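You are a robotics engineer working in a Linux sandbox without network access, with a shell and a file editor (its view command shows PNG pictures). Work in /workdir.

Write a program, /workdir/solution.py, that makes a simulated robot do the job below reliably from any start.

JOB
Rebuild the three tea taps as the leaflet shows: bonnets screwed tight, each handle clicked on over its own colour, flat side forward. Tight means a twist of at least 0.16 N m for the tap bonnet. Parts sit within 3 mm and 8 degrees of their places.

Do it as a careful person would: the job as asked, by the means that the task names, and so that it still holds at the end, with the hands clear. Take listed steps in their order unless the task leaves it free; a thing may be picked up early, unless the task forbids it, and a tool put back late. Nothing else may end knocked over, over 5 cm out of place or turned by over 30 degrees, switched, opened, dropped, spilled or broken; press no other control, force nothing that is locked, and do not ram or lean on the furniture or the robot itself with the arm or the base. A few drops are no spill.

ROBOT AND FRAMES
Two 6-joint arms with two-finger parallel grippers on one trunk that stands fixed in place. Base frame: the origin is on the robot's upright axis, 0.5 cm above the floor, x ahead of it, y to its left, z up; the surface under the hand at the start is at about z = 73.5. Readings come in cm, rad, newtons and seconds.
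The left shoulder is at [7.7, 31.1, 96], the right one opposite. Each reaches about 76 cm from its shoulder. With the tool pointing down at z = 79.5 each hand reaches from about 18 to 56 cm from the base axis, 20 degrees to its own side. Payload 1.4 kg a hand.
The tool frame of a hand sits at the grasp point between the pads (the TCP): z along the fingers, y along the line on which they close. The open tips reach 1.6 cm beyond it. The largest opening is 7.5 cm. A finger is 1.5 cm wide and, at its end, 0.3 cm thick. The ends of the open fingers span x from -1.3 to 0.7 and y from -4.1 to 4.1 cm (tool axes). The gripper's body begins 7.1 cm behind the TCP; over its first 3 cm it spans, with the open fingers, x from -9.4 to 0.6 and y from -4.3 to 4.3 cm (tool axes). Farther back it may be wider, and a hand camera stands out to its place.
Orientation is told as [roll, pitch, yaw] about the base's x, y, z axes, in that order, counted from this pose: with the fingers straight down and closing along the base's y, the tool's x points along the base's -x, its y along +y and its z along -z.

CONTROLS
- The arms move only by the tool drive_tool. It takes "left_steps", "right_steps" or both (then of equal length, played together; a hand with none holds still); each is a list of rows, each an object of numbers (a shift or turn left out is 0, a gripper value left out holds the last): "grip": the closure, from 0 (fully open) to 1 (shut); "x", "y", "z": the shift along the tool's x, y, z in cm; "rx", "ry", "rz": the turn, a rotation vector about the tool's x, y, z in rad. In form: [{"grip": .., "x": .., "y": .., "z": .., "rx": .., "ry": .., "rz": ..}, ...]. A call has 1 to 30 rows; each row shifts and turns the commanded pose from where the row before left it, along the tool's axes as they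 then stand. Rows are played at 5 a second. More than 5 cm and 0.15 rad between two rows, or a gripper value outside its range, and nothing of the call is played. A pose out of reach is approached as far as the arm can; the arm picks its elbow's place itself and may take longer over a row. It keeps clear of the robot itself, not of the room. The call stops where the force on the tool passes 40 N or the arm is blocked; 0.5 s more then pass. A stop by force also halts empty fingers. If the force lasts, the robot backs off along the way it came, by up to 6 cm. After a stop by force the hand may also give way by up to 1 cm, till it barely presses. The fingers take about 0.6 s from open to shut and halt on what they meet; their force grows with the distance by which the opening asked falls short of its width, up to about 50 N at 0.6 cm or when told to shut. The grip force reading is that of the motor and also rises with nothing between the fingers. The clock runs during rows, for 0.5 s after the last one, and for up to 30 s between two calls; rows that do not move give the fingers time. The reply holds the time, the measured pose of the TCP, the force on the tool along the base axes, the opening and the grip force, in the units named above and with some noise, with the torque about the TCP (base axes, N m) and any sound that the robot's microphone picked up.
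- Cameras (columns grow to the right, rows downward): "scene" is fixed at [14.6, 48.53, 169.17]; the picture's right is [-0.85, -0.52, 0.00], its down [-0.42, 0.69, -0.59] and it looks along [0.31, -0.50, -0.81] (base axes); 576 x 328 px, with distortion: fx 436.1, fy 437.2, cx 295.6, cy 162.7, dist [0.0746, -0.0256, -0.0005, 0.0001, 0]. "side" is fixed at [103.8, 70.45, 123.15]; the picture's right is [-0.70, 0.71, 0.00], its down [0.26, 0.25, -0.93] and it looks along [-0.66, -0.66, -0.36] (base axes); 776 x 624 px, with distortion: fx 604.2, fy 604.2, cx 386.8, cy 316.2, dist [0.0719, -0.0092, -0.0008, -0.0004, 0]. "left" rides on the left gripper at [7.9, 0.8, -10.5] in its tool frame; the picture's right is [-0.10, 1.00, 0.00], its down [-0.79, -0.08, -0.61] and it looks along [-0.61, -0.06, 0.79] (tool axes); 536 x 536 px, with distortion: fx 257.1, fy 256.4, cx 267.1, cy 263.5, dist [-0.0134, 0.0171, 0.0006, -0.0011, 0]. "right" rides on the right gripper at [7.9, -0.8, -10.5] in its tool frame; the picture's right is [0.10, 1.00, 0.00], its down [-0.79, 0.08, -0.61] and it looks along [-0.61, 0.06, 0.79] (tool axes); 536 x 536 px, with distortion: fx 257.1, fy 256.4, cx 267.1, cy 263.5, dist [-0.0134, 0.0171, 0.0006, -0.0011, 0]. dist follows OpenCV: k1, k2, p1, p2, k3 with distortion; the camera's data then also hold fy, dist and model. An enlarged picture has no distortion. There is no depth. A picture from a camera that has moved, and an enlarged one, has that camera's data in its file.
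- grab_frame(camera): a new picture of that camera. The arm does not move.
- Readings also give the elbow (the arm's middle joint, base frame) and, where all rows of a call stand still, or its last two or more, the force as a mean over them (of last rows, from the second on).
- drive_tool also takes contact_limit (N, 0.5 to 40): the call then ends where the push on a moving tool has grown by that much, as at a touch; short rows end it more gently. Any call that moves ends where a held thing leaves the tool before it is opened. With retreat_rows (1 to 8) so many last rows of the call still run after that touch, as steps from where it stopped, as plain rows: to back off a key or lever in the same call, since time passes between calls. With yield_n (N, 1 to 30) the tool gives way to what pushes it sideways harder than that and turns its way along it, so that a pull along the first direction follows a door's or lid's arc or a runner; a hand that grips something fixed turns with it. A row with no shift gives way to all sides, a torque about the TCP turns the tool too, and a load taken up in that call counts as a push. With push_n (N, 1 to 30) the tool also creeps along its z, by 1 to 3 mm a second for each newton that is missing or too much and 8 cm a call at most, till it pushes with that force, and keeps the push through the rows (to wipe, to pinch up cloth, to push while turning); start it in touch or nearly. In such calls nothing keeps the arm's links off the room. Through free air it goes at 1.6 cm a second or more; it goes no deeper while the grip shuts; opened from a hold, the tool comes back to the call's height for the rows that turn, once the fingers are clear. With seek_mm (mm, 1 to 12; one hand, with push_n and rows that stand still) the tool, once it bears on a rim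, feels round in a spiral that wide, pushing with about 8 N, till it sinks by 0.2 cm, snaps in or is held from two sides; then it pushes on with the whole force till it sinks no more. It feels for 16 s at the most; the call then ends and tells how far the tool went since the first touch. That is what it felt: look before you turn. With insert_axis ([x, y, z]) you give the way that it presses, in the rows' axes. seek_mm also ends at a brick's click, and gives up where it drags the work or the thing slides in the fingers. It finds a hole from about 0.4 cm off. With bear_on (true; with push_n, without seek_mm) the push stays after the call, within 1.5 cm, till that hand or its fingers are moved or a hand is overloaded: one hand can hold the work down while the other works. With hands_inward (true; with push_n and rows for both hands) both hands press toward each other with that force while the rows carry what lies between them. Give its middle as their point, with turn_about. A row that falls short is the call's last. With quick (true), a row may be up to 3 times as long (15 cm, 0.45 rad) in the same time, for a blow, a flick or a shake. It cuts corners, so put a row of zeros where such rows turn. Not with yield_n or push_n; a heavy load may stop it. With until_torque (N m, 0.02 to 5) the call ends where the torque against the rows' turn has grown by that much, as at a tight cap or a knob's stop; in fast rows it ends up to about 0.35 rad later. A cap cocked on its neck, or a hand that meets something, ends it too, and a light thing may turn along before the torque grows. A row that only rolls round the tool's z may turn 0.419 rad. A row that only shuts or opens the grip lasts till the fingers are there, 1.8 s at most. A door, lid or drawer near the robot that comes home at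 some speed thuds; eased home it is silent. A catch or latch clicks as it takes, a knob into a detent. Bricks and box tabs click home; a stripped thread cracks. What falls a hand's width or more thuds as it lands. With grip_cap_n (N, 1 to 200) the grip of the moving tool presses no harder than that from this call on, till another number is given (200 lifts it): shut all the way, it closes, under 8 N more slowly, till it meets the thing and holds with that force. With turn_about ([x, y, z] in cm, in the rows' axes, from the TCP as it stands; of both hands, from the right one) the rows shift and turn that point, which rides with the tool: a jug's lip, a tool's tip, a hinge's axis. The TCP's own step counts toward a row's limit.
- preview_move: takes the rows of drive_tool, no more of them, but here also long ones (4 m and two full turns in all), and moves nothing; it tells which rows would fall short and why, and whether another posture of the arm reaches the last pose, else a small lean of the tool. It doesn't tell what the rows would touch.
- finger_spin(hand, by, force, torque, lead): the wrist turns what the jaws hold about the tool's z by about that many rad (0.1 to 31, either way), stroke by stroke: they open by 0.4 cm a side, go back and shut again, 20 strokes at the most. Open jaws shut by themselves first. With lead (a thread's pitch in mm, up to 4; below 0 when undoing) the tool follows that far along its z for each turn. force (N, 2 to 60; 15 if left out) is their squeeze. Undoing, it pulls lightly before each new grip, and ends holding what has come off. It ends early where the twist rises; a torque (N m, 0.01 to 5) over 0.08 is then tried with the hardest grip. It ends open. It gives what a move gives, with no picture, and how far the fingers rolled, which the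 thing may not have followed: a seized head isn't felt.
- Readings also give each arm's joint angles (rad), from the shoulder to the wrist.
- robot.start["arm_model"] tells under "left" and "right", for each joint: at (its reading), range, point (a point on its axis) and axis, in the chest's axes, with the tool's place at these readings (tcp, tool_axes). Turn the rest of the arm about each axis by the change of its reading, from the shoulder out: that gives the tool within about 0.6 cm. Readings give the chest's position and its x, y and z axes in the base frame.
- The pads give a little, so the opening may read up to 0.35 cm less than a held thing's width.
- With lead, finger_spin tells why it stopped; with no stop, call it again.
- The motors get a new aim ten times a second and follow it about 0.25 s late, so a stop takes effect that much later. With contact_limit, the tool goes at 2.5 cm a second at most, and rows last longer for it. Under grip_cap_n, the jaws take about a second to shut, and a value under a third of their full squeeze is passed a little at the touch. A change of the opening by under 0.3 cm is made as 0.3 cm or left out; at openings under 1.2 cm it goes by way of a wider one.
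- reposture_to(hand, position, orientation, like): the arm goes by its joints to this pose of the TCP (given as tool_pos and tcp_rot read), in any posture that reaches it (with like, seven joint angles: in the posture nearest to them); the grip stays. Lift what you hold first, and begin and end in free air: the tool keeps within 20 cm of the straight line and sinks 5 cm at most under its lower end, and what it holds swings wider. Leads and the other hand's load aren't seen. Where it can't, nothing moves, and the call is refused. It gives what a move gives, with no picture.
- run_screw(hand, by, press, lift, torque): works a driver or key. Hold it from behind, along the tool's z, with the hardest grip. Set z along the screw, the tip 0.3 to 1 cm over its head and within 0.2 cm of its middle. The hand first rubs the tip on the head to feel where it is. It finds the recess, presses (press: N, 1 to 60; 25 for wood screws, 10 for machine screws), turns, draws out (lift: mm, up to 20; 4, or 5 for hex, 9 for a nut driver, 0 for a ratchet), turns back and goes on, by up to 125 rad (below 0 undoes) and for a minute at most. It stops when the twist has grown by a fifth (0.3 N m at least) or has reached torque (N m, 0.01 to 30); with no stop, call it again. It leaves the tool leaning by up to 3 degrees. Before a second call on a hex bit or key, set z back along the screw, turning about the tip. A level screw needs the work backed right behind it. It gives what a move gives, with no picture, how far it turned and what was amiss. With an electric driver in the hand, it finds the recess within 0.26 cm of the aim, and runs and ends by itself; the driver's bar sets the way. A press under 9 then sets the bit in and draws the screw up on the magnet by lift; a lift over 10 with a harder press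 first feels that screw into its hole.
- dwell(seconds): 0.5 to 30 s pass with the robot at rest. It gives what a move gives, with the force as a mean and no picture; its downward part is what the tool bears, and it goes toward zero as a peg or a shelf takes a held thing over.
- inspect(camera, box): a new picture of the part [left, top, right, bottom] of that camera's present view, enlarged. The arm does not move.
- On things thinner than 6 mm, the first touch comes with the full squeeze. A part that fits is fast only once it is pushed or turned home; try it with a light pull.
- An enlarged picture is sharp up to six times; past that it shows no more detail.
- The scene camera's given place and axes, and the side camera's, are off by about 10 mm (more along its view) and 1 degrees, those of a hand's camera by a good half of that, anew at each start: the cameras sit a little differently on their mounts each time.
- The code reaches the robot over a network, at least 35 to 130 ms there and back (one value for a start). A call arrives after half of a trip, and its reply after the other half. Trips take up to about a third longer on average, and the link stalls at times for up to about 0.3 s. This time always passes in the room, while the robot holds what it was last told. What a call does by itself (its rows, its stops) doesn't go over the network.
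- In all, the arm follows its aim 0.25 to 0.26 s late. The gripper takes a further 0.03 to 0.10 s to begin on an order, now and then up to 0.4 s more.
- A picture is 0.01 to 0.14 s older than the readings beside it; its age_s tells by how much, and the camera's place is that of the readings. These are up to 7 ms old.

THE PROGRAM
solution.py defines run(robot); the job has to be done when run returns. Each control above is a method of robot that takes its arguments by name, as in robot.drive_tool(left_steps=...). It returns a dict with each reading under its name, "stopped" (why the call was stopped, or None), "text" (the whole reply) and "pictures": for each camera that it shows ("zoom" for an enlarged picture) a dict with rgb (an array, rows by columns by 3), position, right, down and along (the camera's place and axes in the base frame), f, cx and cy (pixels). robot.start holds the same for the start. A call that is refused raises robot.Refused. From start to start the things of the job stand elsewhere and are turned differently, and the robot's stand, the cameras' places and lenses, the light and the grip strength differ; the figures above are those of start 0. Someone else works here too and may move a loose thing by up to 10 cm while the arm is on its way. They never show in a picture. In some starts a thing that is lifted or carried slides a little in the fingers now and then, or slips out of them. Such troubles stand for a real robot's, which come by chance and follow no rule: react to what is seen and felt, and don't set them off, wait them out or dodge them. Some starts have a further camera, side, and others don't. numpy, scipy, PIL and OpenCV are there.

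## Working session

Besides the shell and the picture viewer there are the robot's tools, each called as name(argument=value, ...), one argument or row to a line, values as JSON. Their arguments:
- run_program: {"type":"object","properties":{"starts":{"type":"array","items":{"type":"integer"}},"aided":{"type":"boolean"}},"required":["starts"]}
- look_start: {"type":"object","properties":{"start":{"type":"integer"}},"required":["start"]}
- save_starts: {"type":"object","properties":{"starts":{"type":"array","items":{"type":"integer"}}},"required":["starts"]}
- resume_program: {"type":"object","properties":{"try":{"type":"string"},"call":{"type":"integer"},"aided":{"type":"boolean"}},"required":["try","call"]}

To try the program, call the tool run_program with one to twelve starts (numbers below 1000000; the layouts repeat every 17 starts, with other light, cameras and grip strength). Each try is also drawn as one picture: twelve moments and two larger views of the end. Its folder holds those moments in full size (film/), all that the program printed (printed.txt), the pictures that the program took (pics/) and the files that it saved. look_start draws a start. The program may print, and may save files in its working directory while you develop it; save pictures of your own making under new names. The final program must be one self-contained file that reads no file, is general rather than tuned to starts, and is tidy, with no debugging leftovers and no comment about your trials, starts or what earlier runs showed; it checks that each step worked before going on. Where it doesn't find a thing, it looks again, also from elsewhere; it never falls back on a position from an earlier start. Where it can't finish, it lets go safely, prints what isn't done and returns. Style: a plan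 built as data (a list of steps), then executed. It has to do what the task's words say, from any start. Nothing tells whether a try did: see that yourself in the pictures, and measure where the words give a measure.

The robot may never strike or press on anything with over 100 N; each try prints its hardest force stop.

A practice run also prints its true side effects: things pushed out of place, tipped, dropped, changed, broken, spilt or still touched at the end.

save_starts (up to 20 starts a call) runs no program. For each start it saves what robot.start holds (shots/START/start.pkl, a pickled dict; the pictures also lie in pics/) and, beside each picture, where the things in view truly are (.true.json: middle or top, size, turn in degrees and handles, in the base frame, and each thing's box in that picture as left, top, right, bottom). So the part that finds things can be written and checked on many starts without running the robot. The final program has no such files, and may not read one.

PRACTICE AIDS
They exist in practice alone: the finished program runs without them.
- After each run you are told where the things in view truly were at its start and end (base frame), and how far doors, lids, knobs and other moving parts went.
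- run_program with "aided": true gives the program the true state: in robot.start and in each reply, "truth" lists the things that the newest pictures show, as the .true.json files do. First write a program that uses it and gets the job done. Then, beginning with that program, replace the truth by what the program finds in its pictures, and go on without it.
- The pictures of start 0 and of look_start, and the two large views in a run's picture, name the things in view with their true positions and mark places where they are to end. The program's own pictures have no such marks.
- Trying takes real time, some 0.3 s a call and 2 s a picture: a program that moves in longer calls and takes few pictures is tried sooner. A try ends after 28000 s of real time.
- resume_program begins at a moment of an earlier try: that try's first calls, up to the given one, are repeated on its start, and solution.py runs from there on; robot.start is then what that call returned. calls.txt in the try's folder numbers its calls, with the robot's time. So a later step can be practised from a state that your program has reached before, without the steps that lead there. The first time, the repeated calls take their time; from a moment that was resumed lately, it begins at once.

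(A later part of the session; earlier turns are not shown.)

```bash
cd /workdir && ls dev && wc -l dev/m*.py && cat dev/m3_things.py dev/m5_arm.py
```

```text
ba.py
base0.py
bias.py
brief.py
build.py
devlog.py
dry.py
lag.py
m1_geom.py
m2_shape.py
m3_things.py
m4_vision.py
m5_arm.py
m6_hand.py
m7_work.py
m9_job.py
offl.py
old
pm.py
stands.py
sub.py
util.py
v.py
x1.py
x2.py
x3.py
x4.py
   90 dev/m1_geom.py
  226 dev/m2_shape.py
  111 dev/m3_things.py
  151 dev/m4_vision.py
  159 dev/m5_arm.py
  182 dev/m6_hand.py
  259 dev/m7_work.py
  175 dev/m9_job.py
 1353 total
from m2_shape import *  #dev

# ---------------------------------------------------------------- the things of the job
# A part's frame has z along its axis and its origin where the part bears on its seat.
# The tap stand's and the boards' frames lie on the table, x pointing away from the worker.

TAPS = {"red": 9.5, "yellow": 0.0, "green": -9.5}
NECK_TOP = 9.7
BOARD_HALF = (9.5, 8.5)
BOARD_TOP = {"drain board": 1.2, "peg board": 0.8}
BOARD_ROWS = (5.5, 0.0, -5.5)

# column: where on its board; width: between the pads; gape: the fingers' opening round it; hold: the pads'
# height on it; squeeze: N. Heights in the tap: clear of it, where it is let go, and seated.
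Kind = namedtuple("Kind", "board column width gape hold squeeze clear release seat")
KINDS = {
    "plug": Kind("drain board", -6.0, 2.2, 3.9, 1.8, 12, 9.7, 8.65, 7.0),
    "stem": Kind("drain board", 0.0, 0.8, 2.6, 2.9, 20, 10.5, 8.9, 9.0),
    "spring": Kind("drain board", 6.0, 1.5, 3.1, 1.4, 10, 13.0, 10.5, 9.3),
    "bonnet": Kind("peg board", -5.0, 4.2, 5.3, 1.0, 30, 13.0, 9.3, 8.75),
    "handle": Kind("peg board", 4.5, 2.9, 4.5, 5.2, 45, 13.0, 11.85, 11.75),
}


def patch(xs, ys, z, tint):
    return box(xs, ys, (z - 0.01, z), tint)


def tap_shape(colour):
    return shape_of(
        Lathe([(0.735, 3.39), (0.84, 5.6), (1.69, 6.46), (1.69, 7.28)], "black"),
        Lathe([(1.71, 7.28), (1.71, 8.29)], colour, {0: colour}),
        Lathe([(1.69, 8.29), (1.69, 8.62), (1.54, 8.72), (1.54, 9.58), (1.5, NECK_TOP)], "black",
              {0: "black"}, [(1.21, "any")]),
        patch((-3.99, -2.01), (-3.79, 3.79), 0.52, colour))


def stand_shape():
    along_x, along_y = turn((0, np.pi / 2, 0)), turn((np.pi / 2, 0, 0))
    shape = shape_of(patch((-4.23, 8.8), (-14.32, 14.32), 0.5, "any"))
    shape.append((Lathe([(1.58, -12.32), (1.58, 12.32)], "any"), pose((6.5, 0, 7), along_y)))
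    for colour, y in TAPS.items():
        shape += placed(tap_shape(colour), pose((0, y, 0)))
        shape.append((Lathe([(0.8, 1.4), (0.8, 3.6), (1.15, 3.6), (1.15, 5)], None), pose((0, y, 7), along_x)))
    post = Lathe([(1.6, 0.5), (1.6, 0.8), (1, 0.8), (1, 6)], None)
    return shape + [(post, pose((6.5, y, 0))) for y in (-4.75, 4.75)]


def board_shape(name):
    (x, y), top = BOARD_HALF, BOARD_TOP[name]
    return shape_of(box((-x, x), (-y, y), (0, top), "blue"))


@functools.cache
def handle_shape(colour):
    levels = ((0.605, 0.88, 1.2), (0.62, 1.44, 6.0), (0.52, 1.2, 6.4))
    corners = [(a * x, b * y, z) for thick, wide, z in levels for a in (1, -1) for b in (1, -1)
               for x, y in ((thick, wide - 0.15), (thick - 0.15, wide))]
    return shape_of(Union(Lathe([(0.92, 0), (0.92, 1.27)], colour), Block(corners, colour)),
                    patch((-0.55, 0.55), (-1.15, 1.15), 6.4, "any"))


PART_SHAPES = {
    "plug": shape_of(Lathe([(0.86, 0), (1.15, 0.39), (1.15, 2)], "red", {2: "any"}, [(0.44, "any")])),
    "stem": shape_of(Lathe([(0.22, -0.8), (0.39, -0.55), (0.39, 0), (0.95, 0), (0.95, 0.31), (0.4, 0.31), (0.4, 3.75),
                            (0.26, 4)], "any")),
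    "spring": [(Coil(0.655, 0.093, [(0, 0.095), (0.6, 0.11), (5.4, 1.89), (6, 1.905)]), flat_pose(0, 0, 0, -np.pi / 2))],
    "bonnet": shape_of(Lathe([(2.09, 0), (2.09, 1.6), (1.2, 3)], "any", {1: "any", 2: "any"}, [(0.476, "any")])),
}


FIXTURE_SHAPES = {"stand": stand_shape(), **{name: board_shape(name) for name in BOARD_TOP}}


class Part:
    """A loose part. It lies at `at` in the frame of `on`: a board, the stand or a hand."""

    def __init__(self, name, on, at):
        self.name, self.kind, self.on, self.at = name, KINDS[name], on, at
        self.colour, self.tap, self.clicked = "any", None, False

    @property
    def shape(self):
        return handle_shape(self.colour) if self.name == "handle" else PART_SHAPES[self.name]

    @property
    def middle(self):
        return ball_round(self.shape[0][0])[0]


@functools.cache
def hand_shape(opening):
    """Both fingers and the gripper's body in the tool frame."""
    levels = ((1.6, 0.6, -0.5, -0.04, 0.26), (-0.93, 0.62, -2.79, 0.07, 0.68), (-2.6, 0.64, -4.24, 0.14, 1.33),
              (-4.0, 0.65, -5.73, 0.2, 1.91), (-6.0, 0.6, -9.0, 0.25, 2.8))
    shape = shape_of(box((-9.4, 0.6), (-7, 7), (-12, -5.9)))
    for side in (1, -1):
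        rings = [[(x, side * (opening / 2 + y), z) for x in (front, back) for y in (inner, outer)]
                 for z, front, back, inner, outer in levels]
        shape += shape_of(Union(*(Block(rings[k] + rings[k + 1], "black" if k < 3 else None) for k in range(4))))
    return shape


def board_pattern():
    x, y = BOARD_HALF
    return [((-x - 3, x + 3), (-y - 3, y + 3), "any"), ((-x, x), (-y, y), "blue")]


def stand_pattern():
    labels = [((-4, -2), (y - 3.8, y + 3.8), colour) for colour, y in TAPS.items()]
    return [((-4.2, 0), (-14.3, 14.3), "any"), *labels]
from m4_vision import *  #dev

# ---------------------------------------------------------------- moving an arm

JOINTS = [0, 1, 3, 4, 5, 6]
FRICTION_LAG = np.array([4, 16, 8, 8, 7, 6]) * 1e-3
BACKLASH = np.array([2.7, 0, 0, 0, 1, 0]) * 1e-3
STIFFNESS = np.array([80, 80, 80, 10, 10, 10]) * 100.0
LEAST_ROOM = np.array([0.05, 0.05, 0.2, 0.06, 0.15, 0.06])
EASY_ROOM = np.array([0.3, 0.3, 1.15, 0.3, 0.6, 0.3])
TURNING_COST = np.array([0.3, 0, 0, 0, 0.2, 0.08])
FULL_OPENING = 7.5


def tool_rotation(yaw, tilt):
    """Fingers down, then tilted so that they point outward along yaw; they close level."""
    return turn(UP * yaw) @ turn((0, -tilt, 0)) @ TOOL_DOWN


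class Chain:
    """An arm's kinematics. Joint angles and poses may come in stacks."""

    def __init__(self, start, side):
        model = start["arm_model"][side]
        chest = pose(start["chest position"], Rotation.from_matrix(np.transpose(start["chest axes"])).as_matrix())
        self.home, self.range = np.array(model["at"])[JOINTS], np.array(model["range"])[JOINTS].T
        self.ahead = self.home * (0, 1, 1, 1, 1, 0)
        self.points = carry(chest, model["point"])[JOINTS]
        self.axes = unit(np.array(model["axis"])[JOINTS]) @ chest[:3, :3].T
        self.tool = chest @ pose(model["tcp"], Rotation.from_matrix(np.transpose(model["tool_axes"])).as_matrix())

    def forward(self, angles):
        """The tool's pose and the Jacobian."""
        moved, points, axes = np.broadcast_to(np.eye(4), angles.shape[:-1] + (4, 4)), [], []
        for point, axis, angle in zip(self.points, self.axes, np.moveaxis(angles - self.home, -1, 0)):
            points.append(moved[..., :3, :3] @ point + moved[..., :3, 3])
            axes.append(moved[..., :3, :3] @ axis)
            screw = np.zeros((4, 4))
            screw[:3, :3], screw[:3, 3] = np.cross(np.eye(3), axis), np.cross(point, axis)
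            angle = angle[..., None, None]
            moved = moved @ (np.eye(4) + np.sin(angle) * screw + (1 - np.cos(angle)) * (screw @ screw))
        tool, points, axes = moved @ self.tool, np.stack(points, -1), np.stack(axes, -1)
        return tool, np.concatenate([np.cross(axes, tool[..., :3, 3:] - points, axis=-2), axes], -2)

    def solve(self, goals, seed=None):
        """Joint angles for poses, and how far (cm) they miss."""
        seed = self.ahead if seed is None else seed
        angles, weight = np.broadcast_to(seed, goals.shape[:-2] + (6,)), np.repeat([1.0, 20.0], 3)
        for _ in range(30):
            tool, jacobian = self.forward(angles)
            swing = turn_vector(goals[..., :3, :3] @ np.swapaxes(tool[..., :3, :3], -1, -2))
            error = np.concatenate([(goals - tool)[..., :3, 3], swing], -1) * weight
            if abs(error).max() < 1e-3:
                break
            pull = np.swapaxes(jacobian, -1, -2) * weight
            step = np.linalg.solve(pull @ np.swapaxes(pull, -1, -2) + 0.5 * np.eye(6), pull @ error[..., None])[..., 0]
            angles = np.clip(angles + step / np.maximum(1, abs(step).max(-1, keepdims=True) / 0.3),
                             self.range[0] + (0, 0, 0.1, 0, 0, 0), self.range[1])
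        return angles, norm(error, axis=-1)

    def strain(self, goals):
        """How near poses bring the joints to their ends and the elbow to stretching; inf out of reach."""
        angles, miss = self.solve(goals)
        room = np.minimum(angles - self.range[0], self.range[1] - angles)
        reached = (miss < 0.05) & (room > LEAST_ROOM).all(-1)
        strain = np.maximum(1 - room / EASY_ROOM, 0) ** 2 + TURNING_COST * (angles - self.ahead) ** 2
        return np.where(reached, strain.sum(-1), np.inf)


class Arm:
    """Moves an arm whose joints lag and sag, and whose hand is turned against its readings by skew."""

    def __init__(self, robot, side):
        self.robot, self.side, self.chain = robot, side, Chain(robot.start, side)
        self.skew, self.sag, self.angles = np.eye(4), np.zeros(6), self.chain.home
        self.take(robot.start)
        self.aim = self.read

    def take(self, reply):
        own = {key.split("_", 1)[1]: value for key, value in reply.items() if key.startswith(self.side + "_")}
        self.read = pose(own["tool_pos"], Rotation.from_euler("xyz", own["tcp_rot"]).as_matrix() @ TOOL_DOWN)
        motors = self.chain.solve(self.read, np.array(own["joint angles"])[JOINTS])[0]
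        self.angles = np.clip(self.angles, motors - BACKLASH, motors + BACKLASH)
        self.posture = self.chain.forward(self.angles)[0]
        self.force, self.torque = np.array(own["ft_force"]), np.array(own["ft_torque"])
        self.opening, self.stopped = own["grip_width"], reply.get("stopped")
        note_move(self, reply)  #dev

    @property
    def tool(self):
        return self.posture @ self.skew

    def play(self, aims, opening=None, **options):
        """Leads the commanded pose through the aims."""
        rows = []
        for aim in aims:
            twist = to_twist(inv(self.aim) @ aim)
            count = int(max(norm(twist[:3]) / 4.9, norm(twist[3:]) / 0.145)) + 1
            for k in range(count):
                row = np.r_[turn(-twist[3:] * k / count) @ twist[:3], twist[3:]] / count
                rows.append(dict(zip(("x", "y", "z", "rx", "ry", "rz"), row.tolist())))
            self.aim = aim
        if opening is not None:
            rows[0]["grip"] = float(np.clip(1 - opening / FULL_OPENING, 0, 1))
        for first in range(0, len(rows), 30):
            self.take(self.robot.drive_tool(**{self.side + "_steps": rows[first:first + 30]}, **options))
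            if self.stopped:
                self.aim = self.read
                break

    def follow(self, poses, push=0.0, twist=0.0, learn=0.0, **options):
        """Takes the tool through poses, ahead by what friction holds back and by what it takes to push down
        (N) and to twist clockwise (N m). The share learn of the miss that remains is put down to sag."""
        before, trend, aims = self.angles, 0, []
        for angles in self.chain.solve(np.array(poses) @ inv(self.skew))[0]:
            trend = np.clip(trend + (angles - before) / 0.0025, -2, 2)
            load = self.chain.forward(angles)[1].T @ (0, 0, -push, 0, 0, -100 * twist) / STIFFNESS
            aims.append(self.chain.forward(angles + (FRICTION_LAG + BACKLASH) * np.tanh(trend) + self.sag + load)[0])
            before = angles
        self.play(aims, **options)
        if not self.stopped:
            self.sag = np.clip(self.sag + learn * np.clip(before - self.angles, -0.01, 0.01), -0.03, 0.03)

    def grip(self, opening, squeeze=15):
        """Moves the fingers and waits till they rest."""
        self.follow([self.tool], opening=opening, grip_cap_n=squeeze)
        for _ in range(6):
            before = self.opening
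            if abs(before - opening) < 0.15:
                break
            self.take(self.robot.dwell(seconds=0.5))
            if abs(self.opening - before) < 0.03:
                break

    def line(self, start, goal, step):
        shift, swing = (goal - start)[:3, 3], turn_vector(goal[:3, :3] @ start[:3, :3].T)
        count = int(max(norm(shift) / step, norm(swing) / 0.12)) + 1
        return [pose(start[:3, 3] + share * shift, turn(share * swing) @ start[:3, :3])
                for share in np.arange(1, count + 1) / count]

    def arc(self, start, goal):
        """The way between two poses on which all joints turn evenly."""
        first, last = self.chain.solve(np.array([start, goal]) @ inv(self.skew))[0]
        count = int(norm((last - first) / (0.06, 0.07, 0.08, 0.12, 0.12, 0.13))) + 2
        return list(self.chain.forward(np.linspace(first, last, count)[1:])[0] @ self.skew)

    def go(self, goal, step=3.0, **options):
        self.follow(self.line(self.tool, goal, step), **options)

    def misses(self, goal, point):
        """How far (cm) this point of the tool frame is from where goal puts it; height and turn count less."""
        shift = carry(goal, point) - carry(self.tool, point)
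        return max(norm(shift * (1, 1, 0.5)), 4 * norm(to_twist(inv(goal) @ self.tool)[3:]))

    def settle(self, goal, point, within):
        for _ in range(6):
            if self.misses(goal, point) < within:
                break
            self.go(goal, step=1.0, learn=0.3)
```

```bash
cd /workdir && cat dev/m6_hand.py dev/m7_work.py
```

```text
from m5_arm import *  #dev

# ---------------------------------------------------------------- an arm with its camera

PAD = np.array([-0.1, 0.0, 1.25])
TABLE_HEIGHT = 73.5


class Trouble(Exception):
    """A step did not work."""


class SeeingArm(Arm):
    """Readings are off by more than the parts allow, so each arm keeps the places of the stand and the
    boards as its own camera last showed them, and looks again after every longer move."""

    def __init__(self, robot, side, parts):
        self.parts, self.places, self.seen_from = parts, {}, {}
        super().__init__(robot, side)
        self.outward = 1 if side == "left" else -1
        self.wide = View(robot.start["pictures"][side])
        self.mount = inv(self.read) @ self.wide.stated

    @property
    def camera(self):
        return self.tool @ self.mount

    @property
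    def held(self):
        return next((part for part in self.parts if part.on == self.side), None)

    def frame(self, name):
        return self.tool if name == self.side else self.places[name]

    def where(self, part):
        return self.frame(part.on) @ part.at

    def shape(self, name, but=None):
        """A board, the stand or this hand with the parts on it."""
        bare = hand_shape(round(self.opening, 1)) if name == self.side else FIXTURE_SHAPES[name]
        return (bare if name != but else []) + [s for part in self.parts if part.on == name and part is not but and (name != but or part.tap)
                       for s in placed(part.shape, part.at)]

    def landmark(self, name):
        """The stand, or a board with the parts on it."""
        return FIXTURE_SHAPES[name] if name == "stand" else self.shape(name)

    def things(self, but=None):
        return [s for name, at in self.places.items() for s in placed(self.shape(name, but), at)]

    def sight(self, view, but=None):
        return Sight(view, self.camera, self.things(but) + placed(self.shape(self.side, but), self.tool))

    def picture(self, points=None):
        """The whole view, or an enlargement that holds these points."""
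        low, high = np.zeros(2), self.wide.size
        if points is not None:
            pixels = self.wide.project(carry(inv(self.camera), points))
            half = np.clip(np.ptp(pixels, axis=0).max() / 2 + 22, 60, high.min() / 2)
            middle = np.clip((pixels.min(0) + pixels.max(0)) / 2, half, high - half)
            low, high = middle - half, middle + half
        reply = self.robot.inspect(camera=self.side, box=[int(edge) for edge in (*low, *high)])
        note_pic(self, reply, mount=self.mount, places=dict(self.places), zoom=points is not None, parts=[(p.name, p.on, p.at, p.colour) for p in self.parts], fits=[])  #dev
        return View(reply["pictures"]["zoom"])

    def calibrate(self):
        """Finds how the camera sits on the hand from where it shows the fingers."""
        doubt = spread((0.35, 0.35, 0.7), 0.4 * DEG, self.mount)
        fit = locate(hand_shape(self.opening), np.eye(4), doubt, Sight(self.picture(), self.mount, ()), 36)
        say('mount', self.side, to_twist(fit.pose) * [1, 1, 1, 57, 57, 57], fit.support)  #dev
        if fit.support > 0.55:
            self.mount = inv(fit.pose) @ self.mount
        return fit.support > 0.55

    def anchor(self, name, at):
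        """What stands on the table is level: any lean that it seems to have is the hand's."""
        level = about(self.tool[:3, 3], align(at[:3, 2], UP))
        self.skew = inv(self.posture) @ level @ self.tool
        self.places[name], self.seen_from[name] = level @ at, self.tool

    def find(self, name, view):
        """Searches a picture for the stand or a board."""
        sight = self.sight(view, name)
        if name == "stand":
            guesses = match_pattern(sight, stand_pattern(), TABLE_HEIGHT + 1, np.arange(-60, 61, 5) * DEG)
        else:
            spots = match_pattern(sight, board_pattern(), TABLE_HEIGHT + 1, np.arange(-45, 45, 5) * DEG)
            guesses = [spot @ flat_pose(0, 0, 0, k * np.pi / 2) for spot in spots for k in range(4)]
        fits = []
        for guess in (raised(guess, -1) for guess in guesses):
            doubt = spread(1.0, (0, 0, 0.1)) + spread(0.5, 3 * DEG, inv(guess) @ self.tool)
            fits.append(locate(self.landmark(name), guess, doubt, sight, 10))
        fit = max(fits, key=lambda fit: fit.support * min(fit.count, 150))
        note_fit(name, fit)  #dev
        say('find', len(LOG) - 1, self.side, name, np.array([f.support for f in fits]), fit.count)  #dev
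        found = fit.support > 0.5 and fit.count > 100
        if found:
            self.anchor(name, fit.pose)
        return found

    def look(self, name):
        """Measures the place of the stand or a board afresh."""
        guess, gone = self.places[name], to_twist(inv(self.seen_from.get(name, np.eye(4))) @ self.tool)
        far = min(norm(gone[:3]) + 15 * norm(gone[3:]), 25)
        doubt = spread(0.15 + 0.04 * far, (0.3 + 0.07 * far) * DEG, inv(guess) @ self.tool)
        fit = locate(self.landmark(name), guess, doubt, self.sight(self.picture(), name), 8 + far)
        note_fit(name, fit)  #dev
        say('   look', len(LOG) - 1, name, fit.support, fit.count, 'shift', carry(fit.pose @ inv(guess), self.tool[:3, 3]) - self.tool[:3, 3], to_twist(inv(guess) @ fit.pose)[3:] / DEG)  #dev
        seen = fit.support > 0.42 and fit.count > 60
        if seen:
            self.anchor(name, fit.pose)
        return seen

    def examine(self, part, doubt, reach=0.5):
        """Fits a part to an enlarged picture; doubt is a covariance in the part's frame."""
        guess, shape = self.where(part), part.shape
        if part is self.held and part.name == "plug":
            shape = placed(shape, inv(part.at) @ np.diag([1, min(self.opening + 0.13, 2.3) / 2.3, 1, 1]) @ part.at)
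        view = self.picture(corners_of(placed(shape, guess)))
        pixels = reach * view.f / norm((guess - self.camera)[:3, 3])
        fit = locate(shape, guess, doubt, self.sight(view, part), pixels)
        note_fit(self.parts.index(part), fit)  #dev
        say('   examine', len(LOG) - 1, part.name, part.on, fit.support, fit.count, 'moved', carry(fit.pose, part.middle) - carry(guess, part.middle), turn_vector((fit.pose @ inv(guess))[:3, :3]) / DEG, true_near(part, fit.pose))  #dev
        seen = fit.support > 0.3 and fit.count > 30
        if seen:
            part.at = inv(self.frame(part.on)) @ fit.pose
        return seen

    def colours(self, points):
        """The colours that the camera shows at these points."""
        view = self.picture(points)
        pixels = view.project(carry(inv(self.camera), points))[None].astype(np.float32)
        return chroma(cv2.remap(cv2.medianBlur(view.smooth, 5), pixels, None, cv2.INTER_LINEAR))[0]

    def outline(self, opening):
        """Points all over the fingers, the gripper's body and the camera."""
        points = [carry(self.mount, list(itertools.product((-2, 0, 2), (-2, 0, 2), (-3, 0.5))))]
        for solid, _ in hand_shape(round(opening, 1)):
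            for corners in (block.points for block in getattr(solid, "solids", [solid])):
                points += [(a + b) / 2 for a, b in itertools.combinations_with_replacement(corners, 2)]
        return np.unique(np.vstack(points).round(1), axis=0)

    def clearance(self, poses, points, but=None):
        """For each pose of the tool, how far these points of it surely stay from the table and the things."""
        places = np.vstack([carry(p, points) for p in poses])
        table = min(self.places.values(), key=lambda at: norm((at - poses[0])[:3, 3]))[2, 3]
        gaps = np.minimum(distance_to(self.things(but), places), places[:, 2] - table)
        return (gaps.reshape(len(poses), -1) - 0.05 * norm((points - PAD) * (1, 0, 1), axis=1)).min(1)

    def costs(self, poses, part):
        """How awkward it is to come down to each of these poses with the fingers round a part. The camera
        should not swing out beyond the boards, where other things stand."""
        flat = poses.reshape(-1, 4, 4)
        across = inv(self.places["stand"])
        bench, lens = corners_of(placed(self.things(), across))[:, 1], (across @ flat @ self.mount)[:, 1, 3]
        costs = np.where(flat[:, 2, 2] < -0.15, 0.03 * (lens - lens.clip(bench.min(), bench.max())) ** 2, np.inf)
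        for height, weight in ((0, 1.0), (2.5, 0.2), (5.5, 0.2)):
            live = np.flatnonzero(np.isfinite(costs))
            if len(live):
                costs[live] += weight * self.chain.strain(raised(flat[live], height) @ inv(self.skew))
            live = np.flatnonzero(np.isfinite(costs))
            if len(live):
                gap = self.clearance(raised(flat[live], height + 0.3), self.outline(part.kind.gape), part)
                costs[live] += weight * np.where(gap > 0.1, np.maximum(0.8 - gap, 0) ** 2, np.inf)
        return costs.reshape(poses.shape[:-2])

    def travel(self, goal, opening=None):
        """Up, across and down, as high as it takes to stay clear of things."""
        load = corners_of(placed(self.held.shape, self.held.at) if self.held else [])[::3]
        points, ends = np.vstack([self.outline(max(self.opening, opening or 0)), load]), (self.tool, goal)
        for height in min(end[2, 3] for end in ends) + np.arange(0, 24, 1.5):
            tops = [raised(end, max(height - end[2, 3], 0)) for end in ends]
            across = self.arc(*tops)
            if not self.places or self.clearance([tops[0], *across], points).min() > 1.6:
                break
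        self.follow(self.line(self.tool, tops[0], 2) + across + self.line(tops[1], goal, 2), learn=0.3, opening=opening)
        if self.stopped:
            raise Trouble("the arm was stopped on its way")

    def stand_at(self, x, y, z, yaw, tilt, opening=None):
        """Goes to a pose given for the left arm, or to its mirror image."""
        self.travel(pose((x, y * self.outward, z), tool_rotation(yaw * self.outward * DEG, tilt * DEG)), opening)
from m6_hand import *  #dev

# ---------------------------------------------------------------- handling parts

UPRIGHT_TILT = 23 * DEG
TILTS = np.arange(-42, 74, 5) * DEG
SPINS = np.arange(-180, 180, 10) * DEG
TILT_COSTS = 0.4 * (TILTS[:, None] - UPRIGHT_TILT) ** 2
FEELING = ((0, 0), (0, 0), (0.2, 0), (-0.2, 0), (0, 0.2), (0, -0.2))
TIGHT_READING = 0.36
HARDEST_PUSH = 30


def grip_on(part, tilt, spin):
    """The tool's pose in the frame of a part that it holds."""
    rotation = tool_rotation(spin, tilt)
    return pose(UP * part.kind.hold - rotation @ PAD, rotation)


def in_tap(tap, z, yaw=0.0):
    return flat_pose(0, TAPS[tap], z, yaw)


def cheapest(costs):
    """Tilt and spin at the least entry of a table of grip costs."""
    row, column = np.unravel_index(costs.argmin(), costs.shape)
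    return TILTS[row], SPINS[column]


class Hand(SeeingArm):
    """Takes, fits, screws and presses parts."""

    def take(self, reply):
        super().take(reply)
        for sound in re.findall("snap|pop", str(reply.get("heard"))) if self.held else ():
            self.held.clicked = sound == "snap"

    def play(self, aims, opening=None, **options):
        super().play(aims, opening, **options)
        if self.held and opening is None:
            if self.stopped:
                self.take(self.robot.dwell(seconds=1))
            if self.opening < 0.7 * self.held.kind.width - 0.2:
                self.lose(self.held, "slipped out of the fingers")

    def lose(self, part, how):
        part.on, part.at, part.tap = None, inv(self.places["stand"]) @ self.where(part), None
        raise Trouble(f"the {part.name} {how}")

    def grip_costs(self, part, at):
        """A table, by tilt and spin, of how awkward each grip is on a part at this pose."""
        usable = abs(np.sin(SPINS)) < (0.01 if part.name == "handle" else 2)
        costs = np.full((len(TILTS), len(SPINS)), np.inf)
        costs[:, usable] = self.costs(at @ [[grip_on(part, t, s) for s in SPINS[usable]] for t in TILTS], part)
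        return costs

    def tap_costs(self, part, tap, grips):
        """A table, by grip and the part's yaw, of how awkward it is to put a part in a tap."""
        seats = self.places["stand"] @ [in_tap(tap, part.kind.release, yaw) for yaw in SPINS]
        askew = 0.5 * wrap(SPINS, np.pi) ** 2 if part.name == "handle" else 0
        return self.costs(seats @ np.array(grips)[:, None], part) + askew

    def must_see(self, name):
        if not self.look(name):
            self.go(raised(self.tool, 3))
            if not (self.look(name) or self.find(name, self.picture())):
                raise Trouble(f"the {name} is not in sight")

    def servo(self, name, goal, point=PAD, within=0.1):
        """Takes the tool to a pose given in the frame of the stand or a board, and checks by looking."""
        for _ in range(3):
            self.settle(self.places[name] @ goal, point, within)
            self.look(name)
            say('   servo miss', carry(self.places[name] @ goal, point) - carry(self.tool, point))  #dev
            if self.misses(self.places[name] @ goal, point) < 1.4 * within:
                break

    def lower(self, goal, force):
        """Sinks to goal in short steps, or till it bears with this force. Gives the height that is left."""
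        push = 0
        for _ in range(30):
            left = (self.tool - goal)[2, 3]
            if left < 0.08 or push > force:
                break
            self.follow([raised(goal, max(left - 0.35, 0))], push=push)
            say('      lower', len(LOG) - 1, push, carry(self.tool, PAD) - carry(goal, PAD), self.force, self.opening)  #dev
            push = push + 1.5 if left - (self.tool - goal)[2, 3] < 0.1 else 0
        if push:
            self.follow([self.tool])
        return (self.tool - goal)[2, 3]

    def wiggle(self, goal):
        """Twists the held part to and fro and leads it round a small circle, bearing on it lightly, till the
        tool is down at goal. Gives the height that is left."""
        axis = carry(goal, self.held.at[:3, 3])
        for quarter in range(12):
            left = (self.tool - goal)[2, 3]
            say('      wig', len(LOG) - 1, left, carry(self.tool, self.held.at[:3, 3]) - axis, wrap(yaw_of(self.tool) - yaw_of(goal)) / DEG, self.force, self.opening)  #dev
            if left < 0.2:
                break
            phases = (quarter + np.linspace(0, 1, 11)[1:]) * np.pi / 2
            self.follow([pose(0.12 * turn(UP * 5.3 * phase)[0]) @ about(axis, turn(UP * 25 * DEG * np.sin(phase))) @ goal
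                         for phase in phases], push=0.25 * quarter)
        self.follow([self.tool])
        return (self.tool - goal)[2, 3]

    def see_resting(self, part):
        loose = spread((0.15, 0.15, 0.03), (0.005, 0.005, 0.05), pose(part.middle, part.at[:3, :3].T))
        return self.examine(part, spread((0.05, 0.05, 0.4), (0.03, 0.03, 0.15)) if part.tap else loose, 0.6)

    def see_held(self):
        pads = inv(self.held.at) @ pose(PAD)
        doubt = spread((0.05, 0.05, 0.05), (0.015, 0.06, 0.015), pads) + spread((0, 0, 0.2), 0)
        return self.examine(self.held, doubt, 0.7)

    def come_over(self, part, grip):
        """Brings the open fingers to just above a part and measures where it is."""
        top = corners_of(placed(part.shape, part.at))[:, 2].max() - carry(part.at @ grip, PAD)[2] + 0.8
        self.travel(raised(self.where(part) @ grip, top + 3), part.kind.gape)
        self.must_see(part.on)
        self.servo(part.on, raised(part.at @ grip, top + 0.7), within=0.2)
        if not self.see_resting(part):
            self.lose(part, "is not where it was")

    def close_on(self, part, grip):
        """Brings the fingers down round a part and shuts them."""
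        ground = part.on
        self.go(raised(self.where(part) @ grip, 0.1), step=0.6, learn=0.3)
        self.servo(ground, part.at @ grip)
        self.grip(0, part.kind.squeeze)
        say('   closed', len(LOG) - 1, self.opening, carry(self.tool, PAD) - carry(self.where(part) @ grip, PAD))  #dev
        if abs(self.opening - part.kind.width) > 0.45:
            self.grip(part.kind.gape)
            raise Trouble(f"the fingers missed the {part.name}")

    def take_hold(self, part, grip):
        self.come_over(part, grip)
        self.close_on(part, grip)
        self.look(part.on)
        part.on, part.at = self.side, inv(self.tool) @ self.where(part)
        part.at[1, 3] -= carry(part.at, UP * part.kind.hold)[1]

    def pick(self, part, grip):
        self.take_hold(part, grip)
        part.tap = None
        self.see_held()  #dev
        self.go(raised(self.tool, 3), step=0.5)

    def let_go(self, ground, tap=None):
        """Opens the fingers and lifts them clear of the part."""
        part = self.held
        at = inv(self.places[ground]) @ self.where(part)
        self.grip(part.kind.gape)
        part.on, part.at, part.tap = ground, at, tap
        self.go(raised(self.tool, 3.5), step=0.7, learn=0.3)

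    def put_in(self, tap):
        """Lowers the held part into a tap or over its stem, feeling round if it does not go."""
        part, kind = self.held, self.held.kind
        costs = self.tap_costs(part, tap, [inv(part.at)])
        yaw = SPINS[costs.argmin()]

        def goal(z):
            return in_tap(tap, z, yaw) @ inv(part.at)

        self.travel(self.places["stand"] @ goal(kind.clear + 3))
        self.must_see("stand")
        self.see_held()
        for ahead, aside in FEELING:
            nudge = pose(turn(UP * yaw_of(goal(0))) @ (ahead, aside, 0))
            self.servo("stand", nudge @ goal(kind.clear + 0.45), part.at[:3, 3])
            self.see_held()
            self.settle(self.places["stand"] @ nudge @ goal(kind.clear + 0.35), part.at[:3, 3], 0.14)
            left = self.lower(self.places["stand"] @ nudge @ goal(kind.release), 1)
            if 0.2 < left < 1.0:
                left = self.wiggle(self.places["stand"] @ nudge @ goal(kind.release))
            say('   LOWERED', part.name, tap, ahead, aside, left)  #dev
            if left < 0.3:
                self.look("stand")
                self.see_held()  #dev
                return self.let_go("stand", tap)
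            self.go(self.places["stand"] @ nudge @ goal(kind.clear + 0.45), step=0.5)
        raise Trouble(f"the {part.name} does not go into the {tap} tap")

    def twist_reading(self, axis):
        """The torque (N m) against a clockwise turn about the upright through this point."""
        return (self.torque + np.cross(self.tool[:3, 3] - axis, self.force) / 100)[2]

    def screw_stroke(self, part, span):
        """Turns the gripped bonnet clockwise by up to span. Tells whether it has come tight."""
        axis, first = carry(self.places["stand"], (0, TAPS[part.tap], 0)), self.tool
        turned, readings = 0.0, [0.0]
        while turned < span - 0.01:
            angles = turned + np.linspace(0, min((5 if readings[-1] > 0.15 else 15) * DEG, span - turned), 4)[1:]
            start, turned = raised(first, (self.tool - first)[2, 3]), angles[-1]
            poses = [about(axis, turn(-UP * angle)) @ start for angle in angles]
            self.follow(poses, push=3, twist=0.15 if readings[-1] > 0.15 else 0)
            readings.append(self.twist_reading(axis))
            say('      tw', len(LOG) - 1, turned / DEG, 'lag', wrap(yaw_of(self.tool) - yaw_of(poses[-1])) / DEG, 'tz', readings[-1], carry(self.tool, PAD) - carry(poses[-1], PAD), self.force, self.opening)  #dev
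            if min(readings[-2:]) > TIGHT_READING - 0.1 and readings[-1] > TIGHT_READING:
                return True
            if self.stopped or self.misses(poses[-1], PAD) > 0.7:
                break
        return False

    def screw(self, part, tilt, spin, span):
        """Screws a bonnet down, stroke by stroke."""
        grip = grip_on(part, tilt, spin)
        self.come_over(part, grip)
        for _ in range(14):
            part.at = in_tap(part.tap, part.at[2, 3])
            say('   STROKE', part.at[2, 3])  #dev
            self.close_on(part, grip)
            first = self.tool
            tight = self.screw_stroke(part, span)
            self.follow([self.tool])
            self.grip(part.kind.gape + 0.4)
            if tight:
                break
            back = np.linspace(wrap(yaw_of(self.tool) - yaw_of(first)), 0, 14)
            self.follow([raised(self.where(part) @ grip_on(part, tilt, spin + angle), 0.2) for angle in back])
            self.see_resting(part)
        self.go(raised(self.tool, 3.5), step=0.7)
        return tight

    def straighten(self, part, grip):
        """Turns a handle on its stem till its flat side is forward, and presses till it clicks."""
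        self.take_hold(part, grip)
        for _ in range(3):
            self.see_held()
            at = inv(self.places["stand"]) @ self.where(part)
            askew = wrap(yaw_of(at), np.pi)
            goal = self.places["stand"] @ in_tap(part.tap, at[2, 3], yaw_of(at) - askew) @ inv(part.at)
            say('   askew', askew / DEG, lean_of(at) / DEG, at[:3, 3])  #dev
            if abs(askew) < 2 * DEG and lean_of(at) < 2 * DEG:
                break
            self.go(goal, step=0.3, push=1)
            self.look("stand")
        for push in range(6, HARDEST_PUSH + 1, 2):
            if part.clicked or (goal - self.tool)[2, 3] > 0.9:
                break
            self.follow([raised(goal, (self.tool - goal)[2, 3])], push=push)
            say('      push', len(LOG) - 1, push, carry(self.tool, PAD) - carry(goal, PAD), self.force, self.opening)  #dev
        self.follow([raised(goal, (self.tool - goal)[2, 3])], push=3)
        self.follow([self.tool])
        self.look("stand")
        self.see_held()
        self.let_go("stand", part.tap)

    def back_off(self):
        """Frees the hand after a step that did not work."""
        self.follow([self.tool])
        if not self.held:
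            self.grip(max(self.opening, 3.0))
        self.go(raised(self.tool, np.clip(TABLE_HEIGHT + 24 - self.tool[2, 3], 0, 5)), step=0.7)

    def park(self):
        if self.tool[0, 3] > 32 or self.tool[1, 3] * self.outward < 30:
            self.stand_at(30, 33, 97, 0, 20)
```

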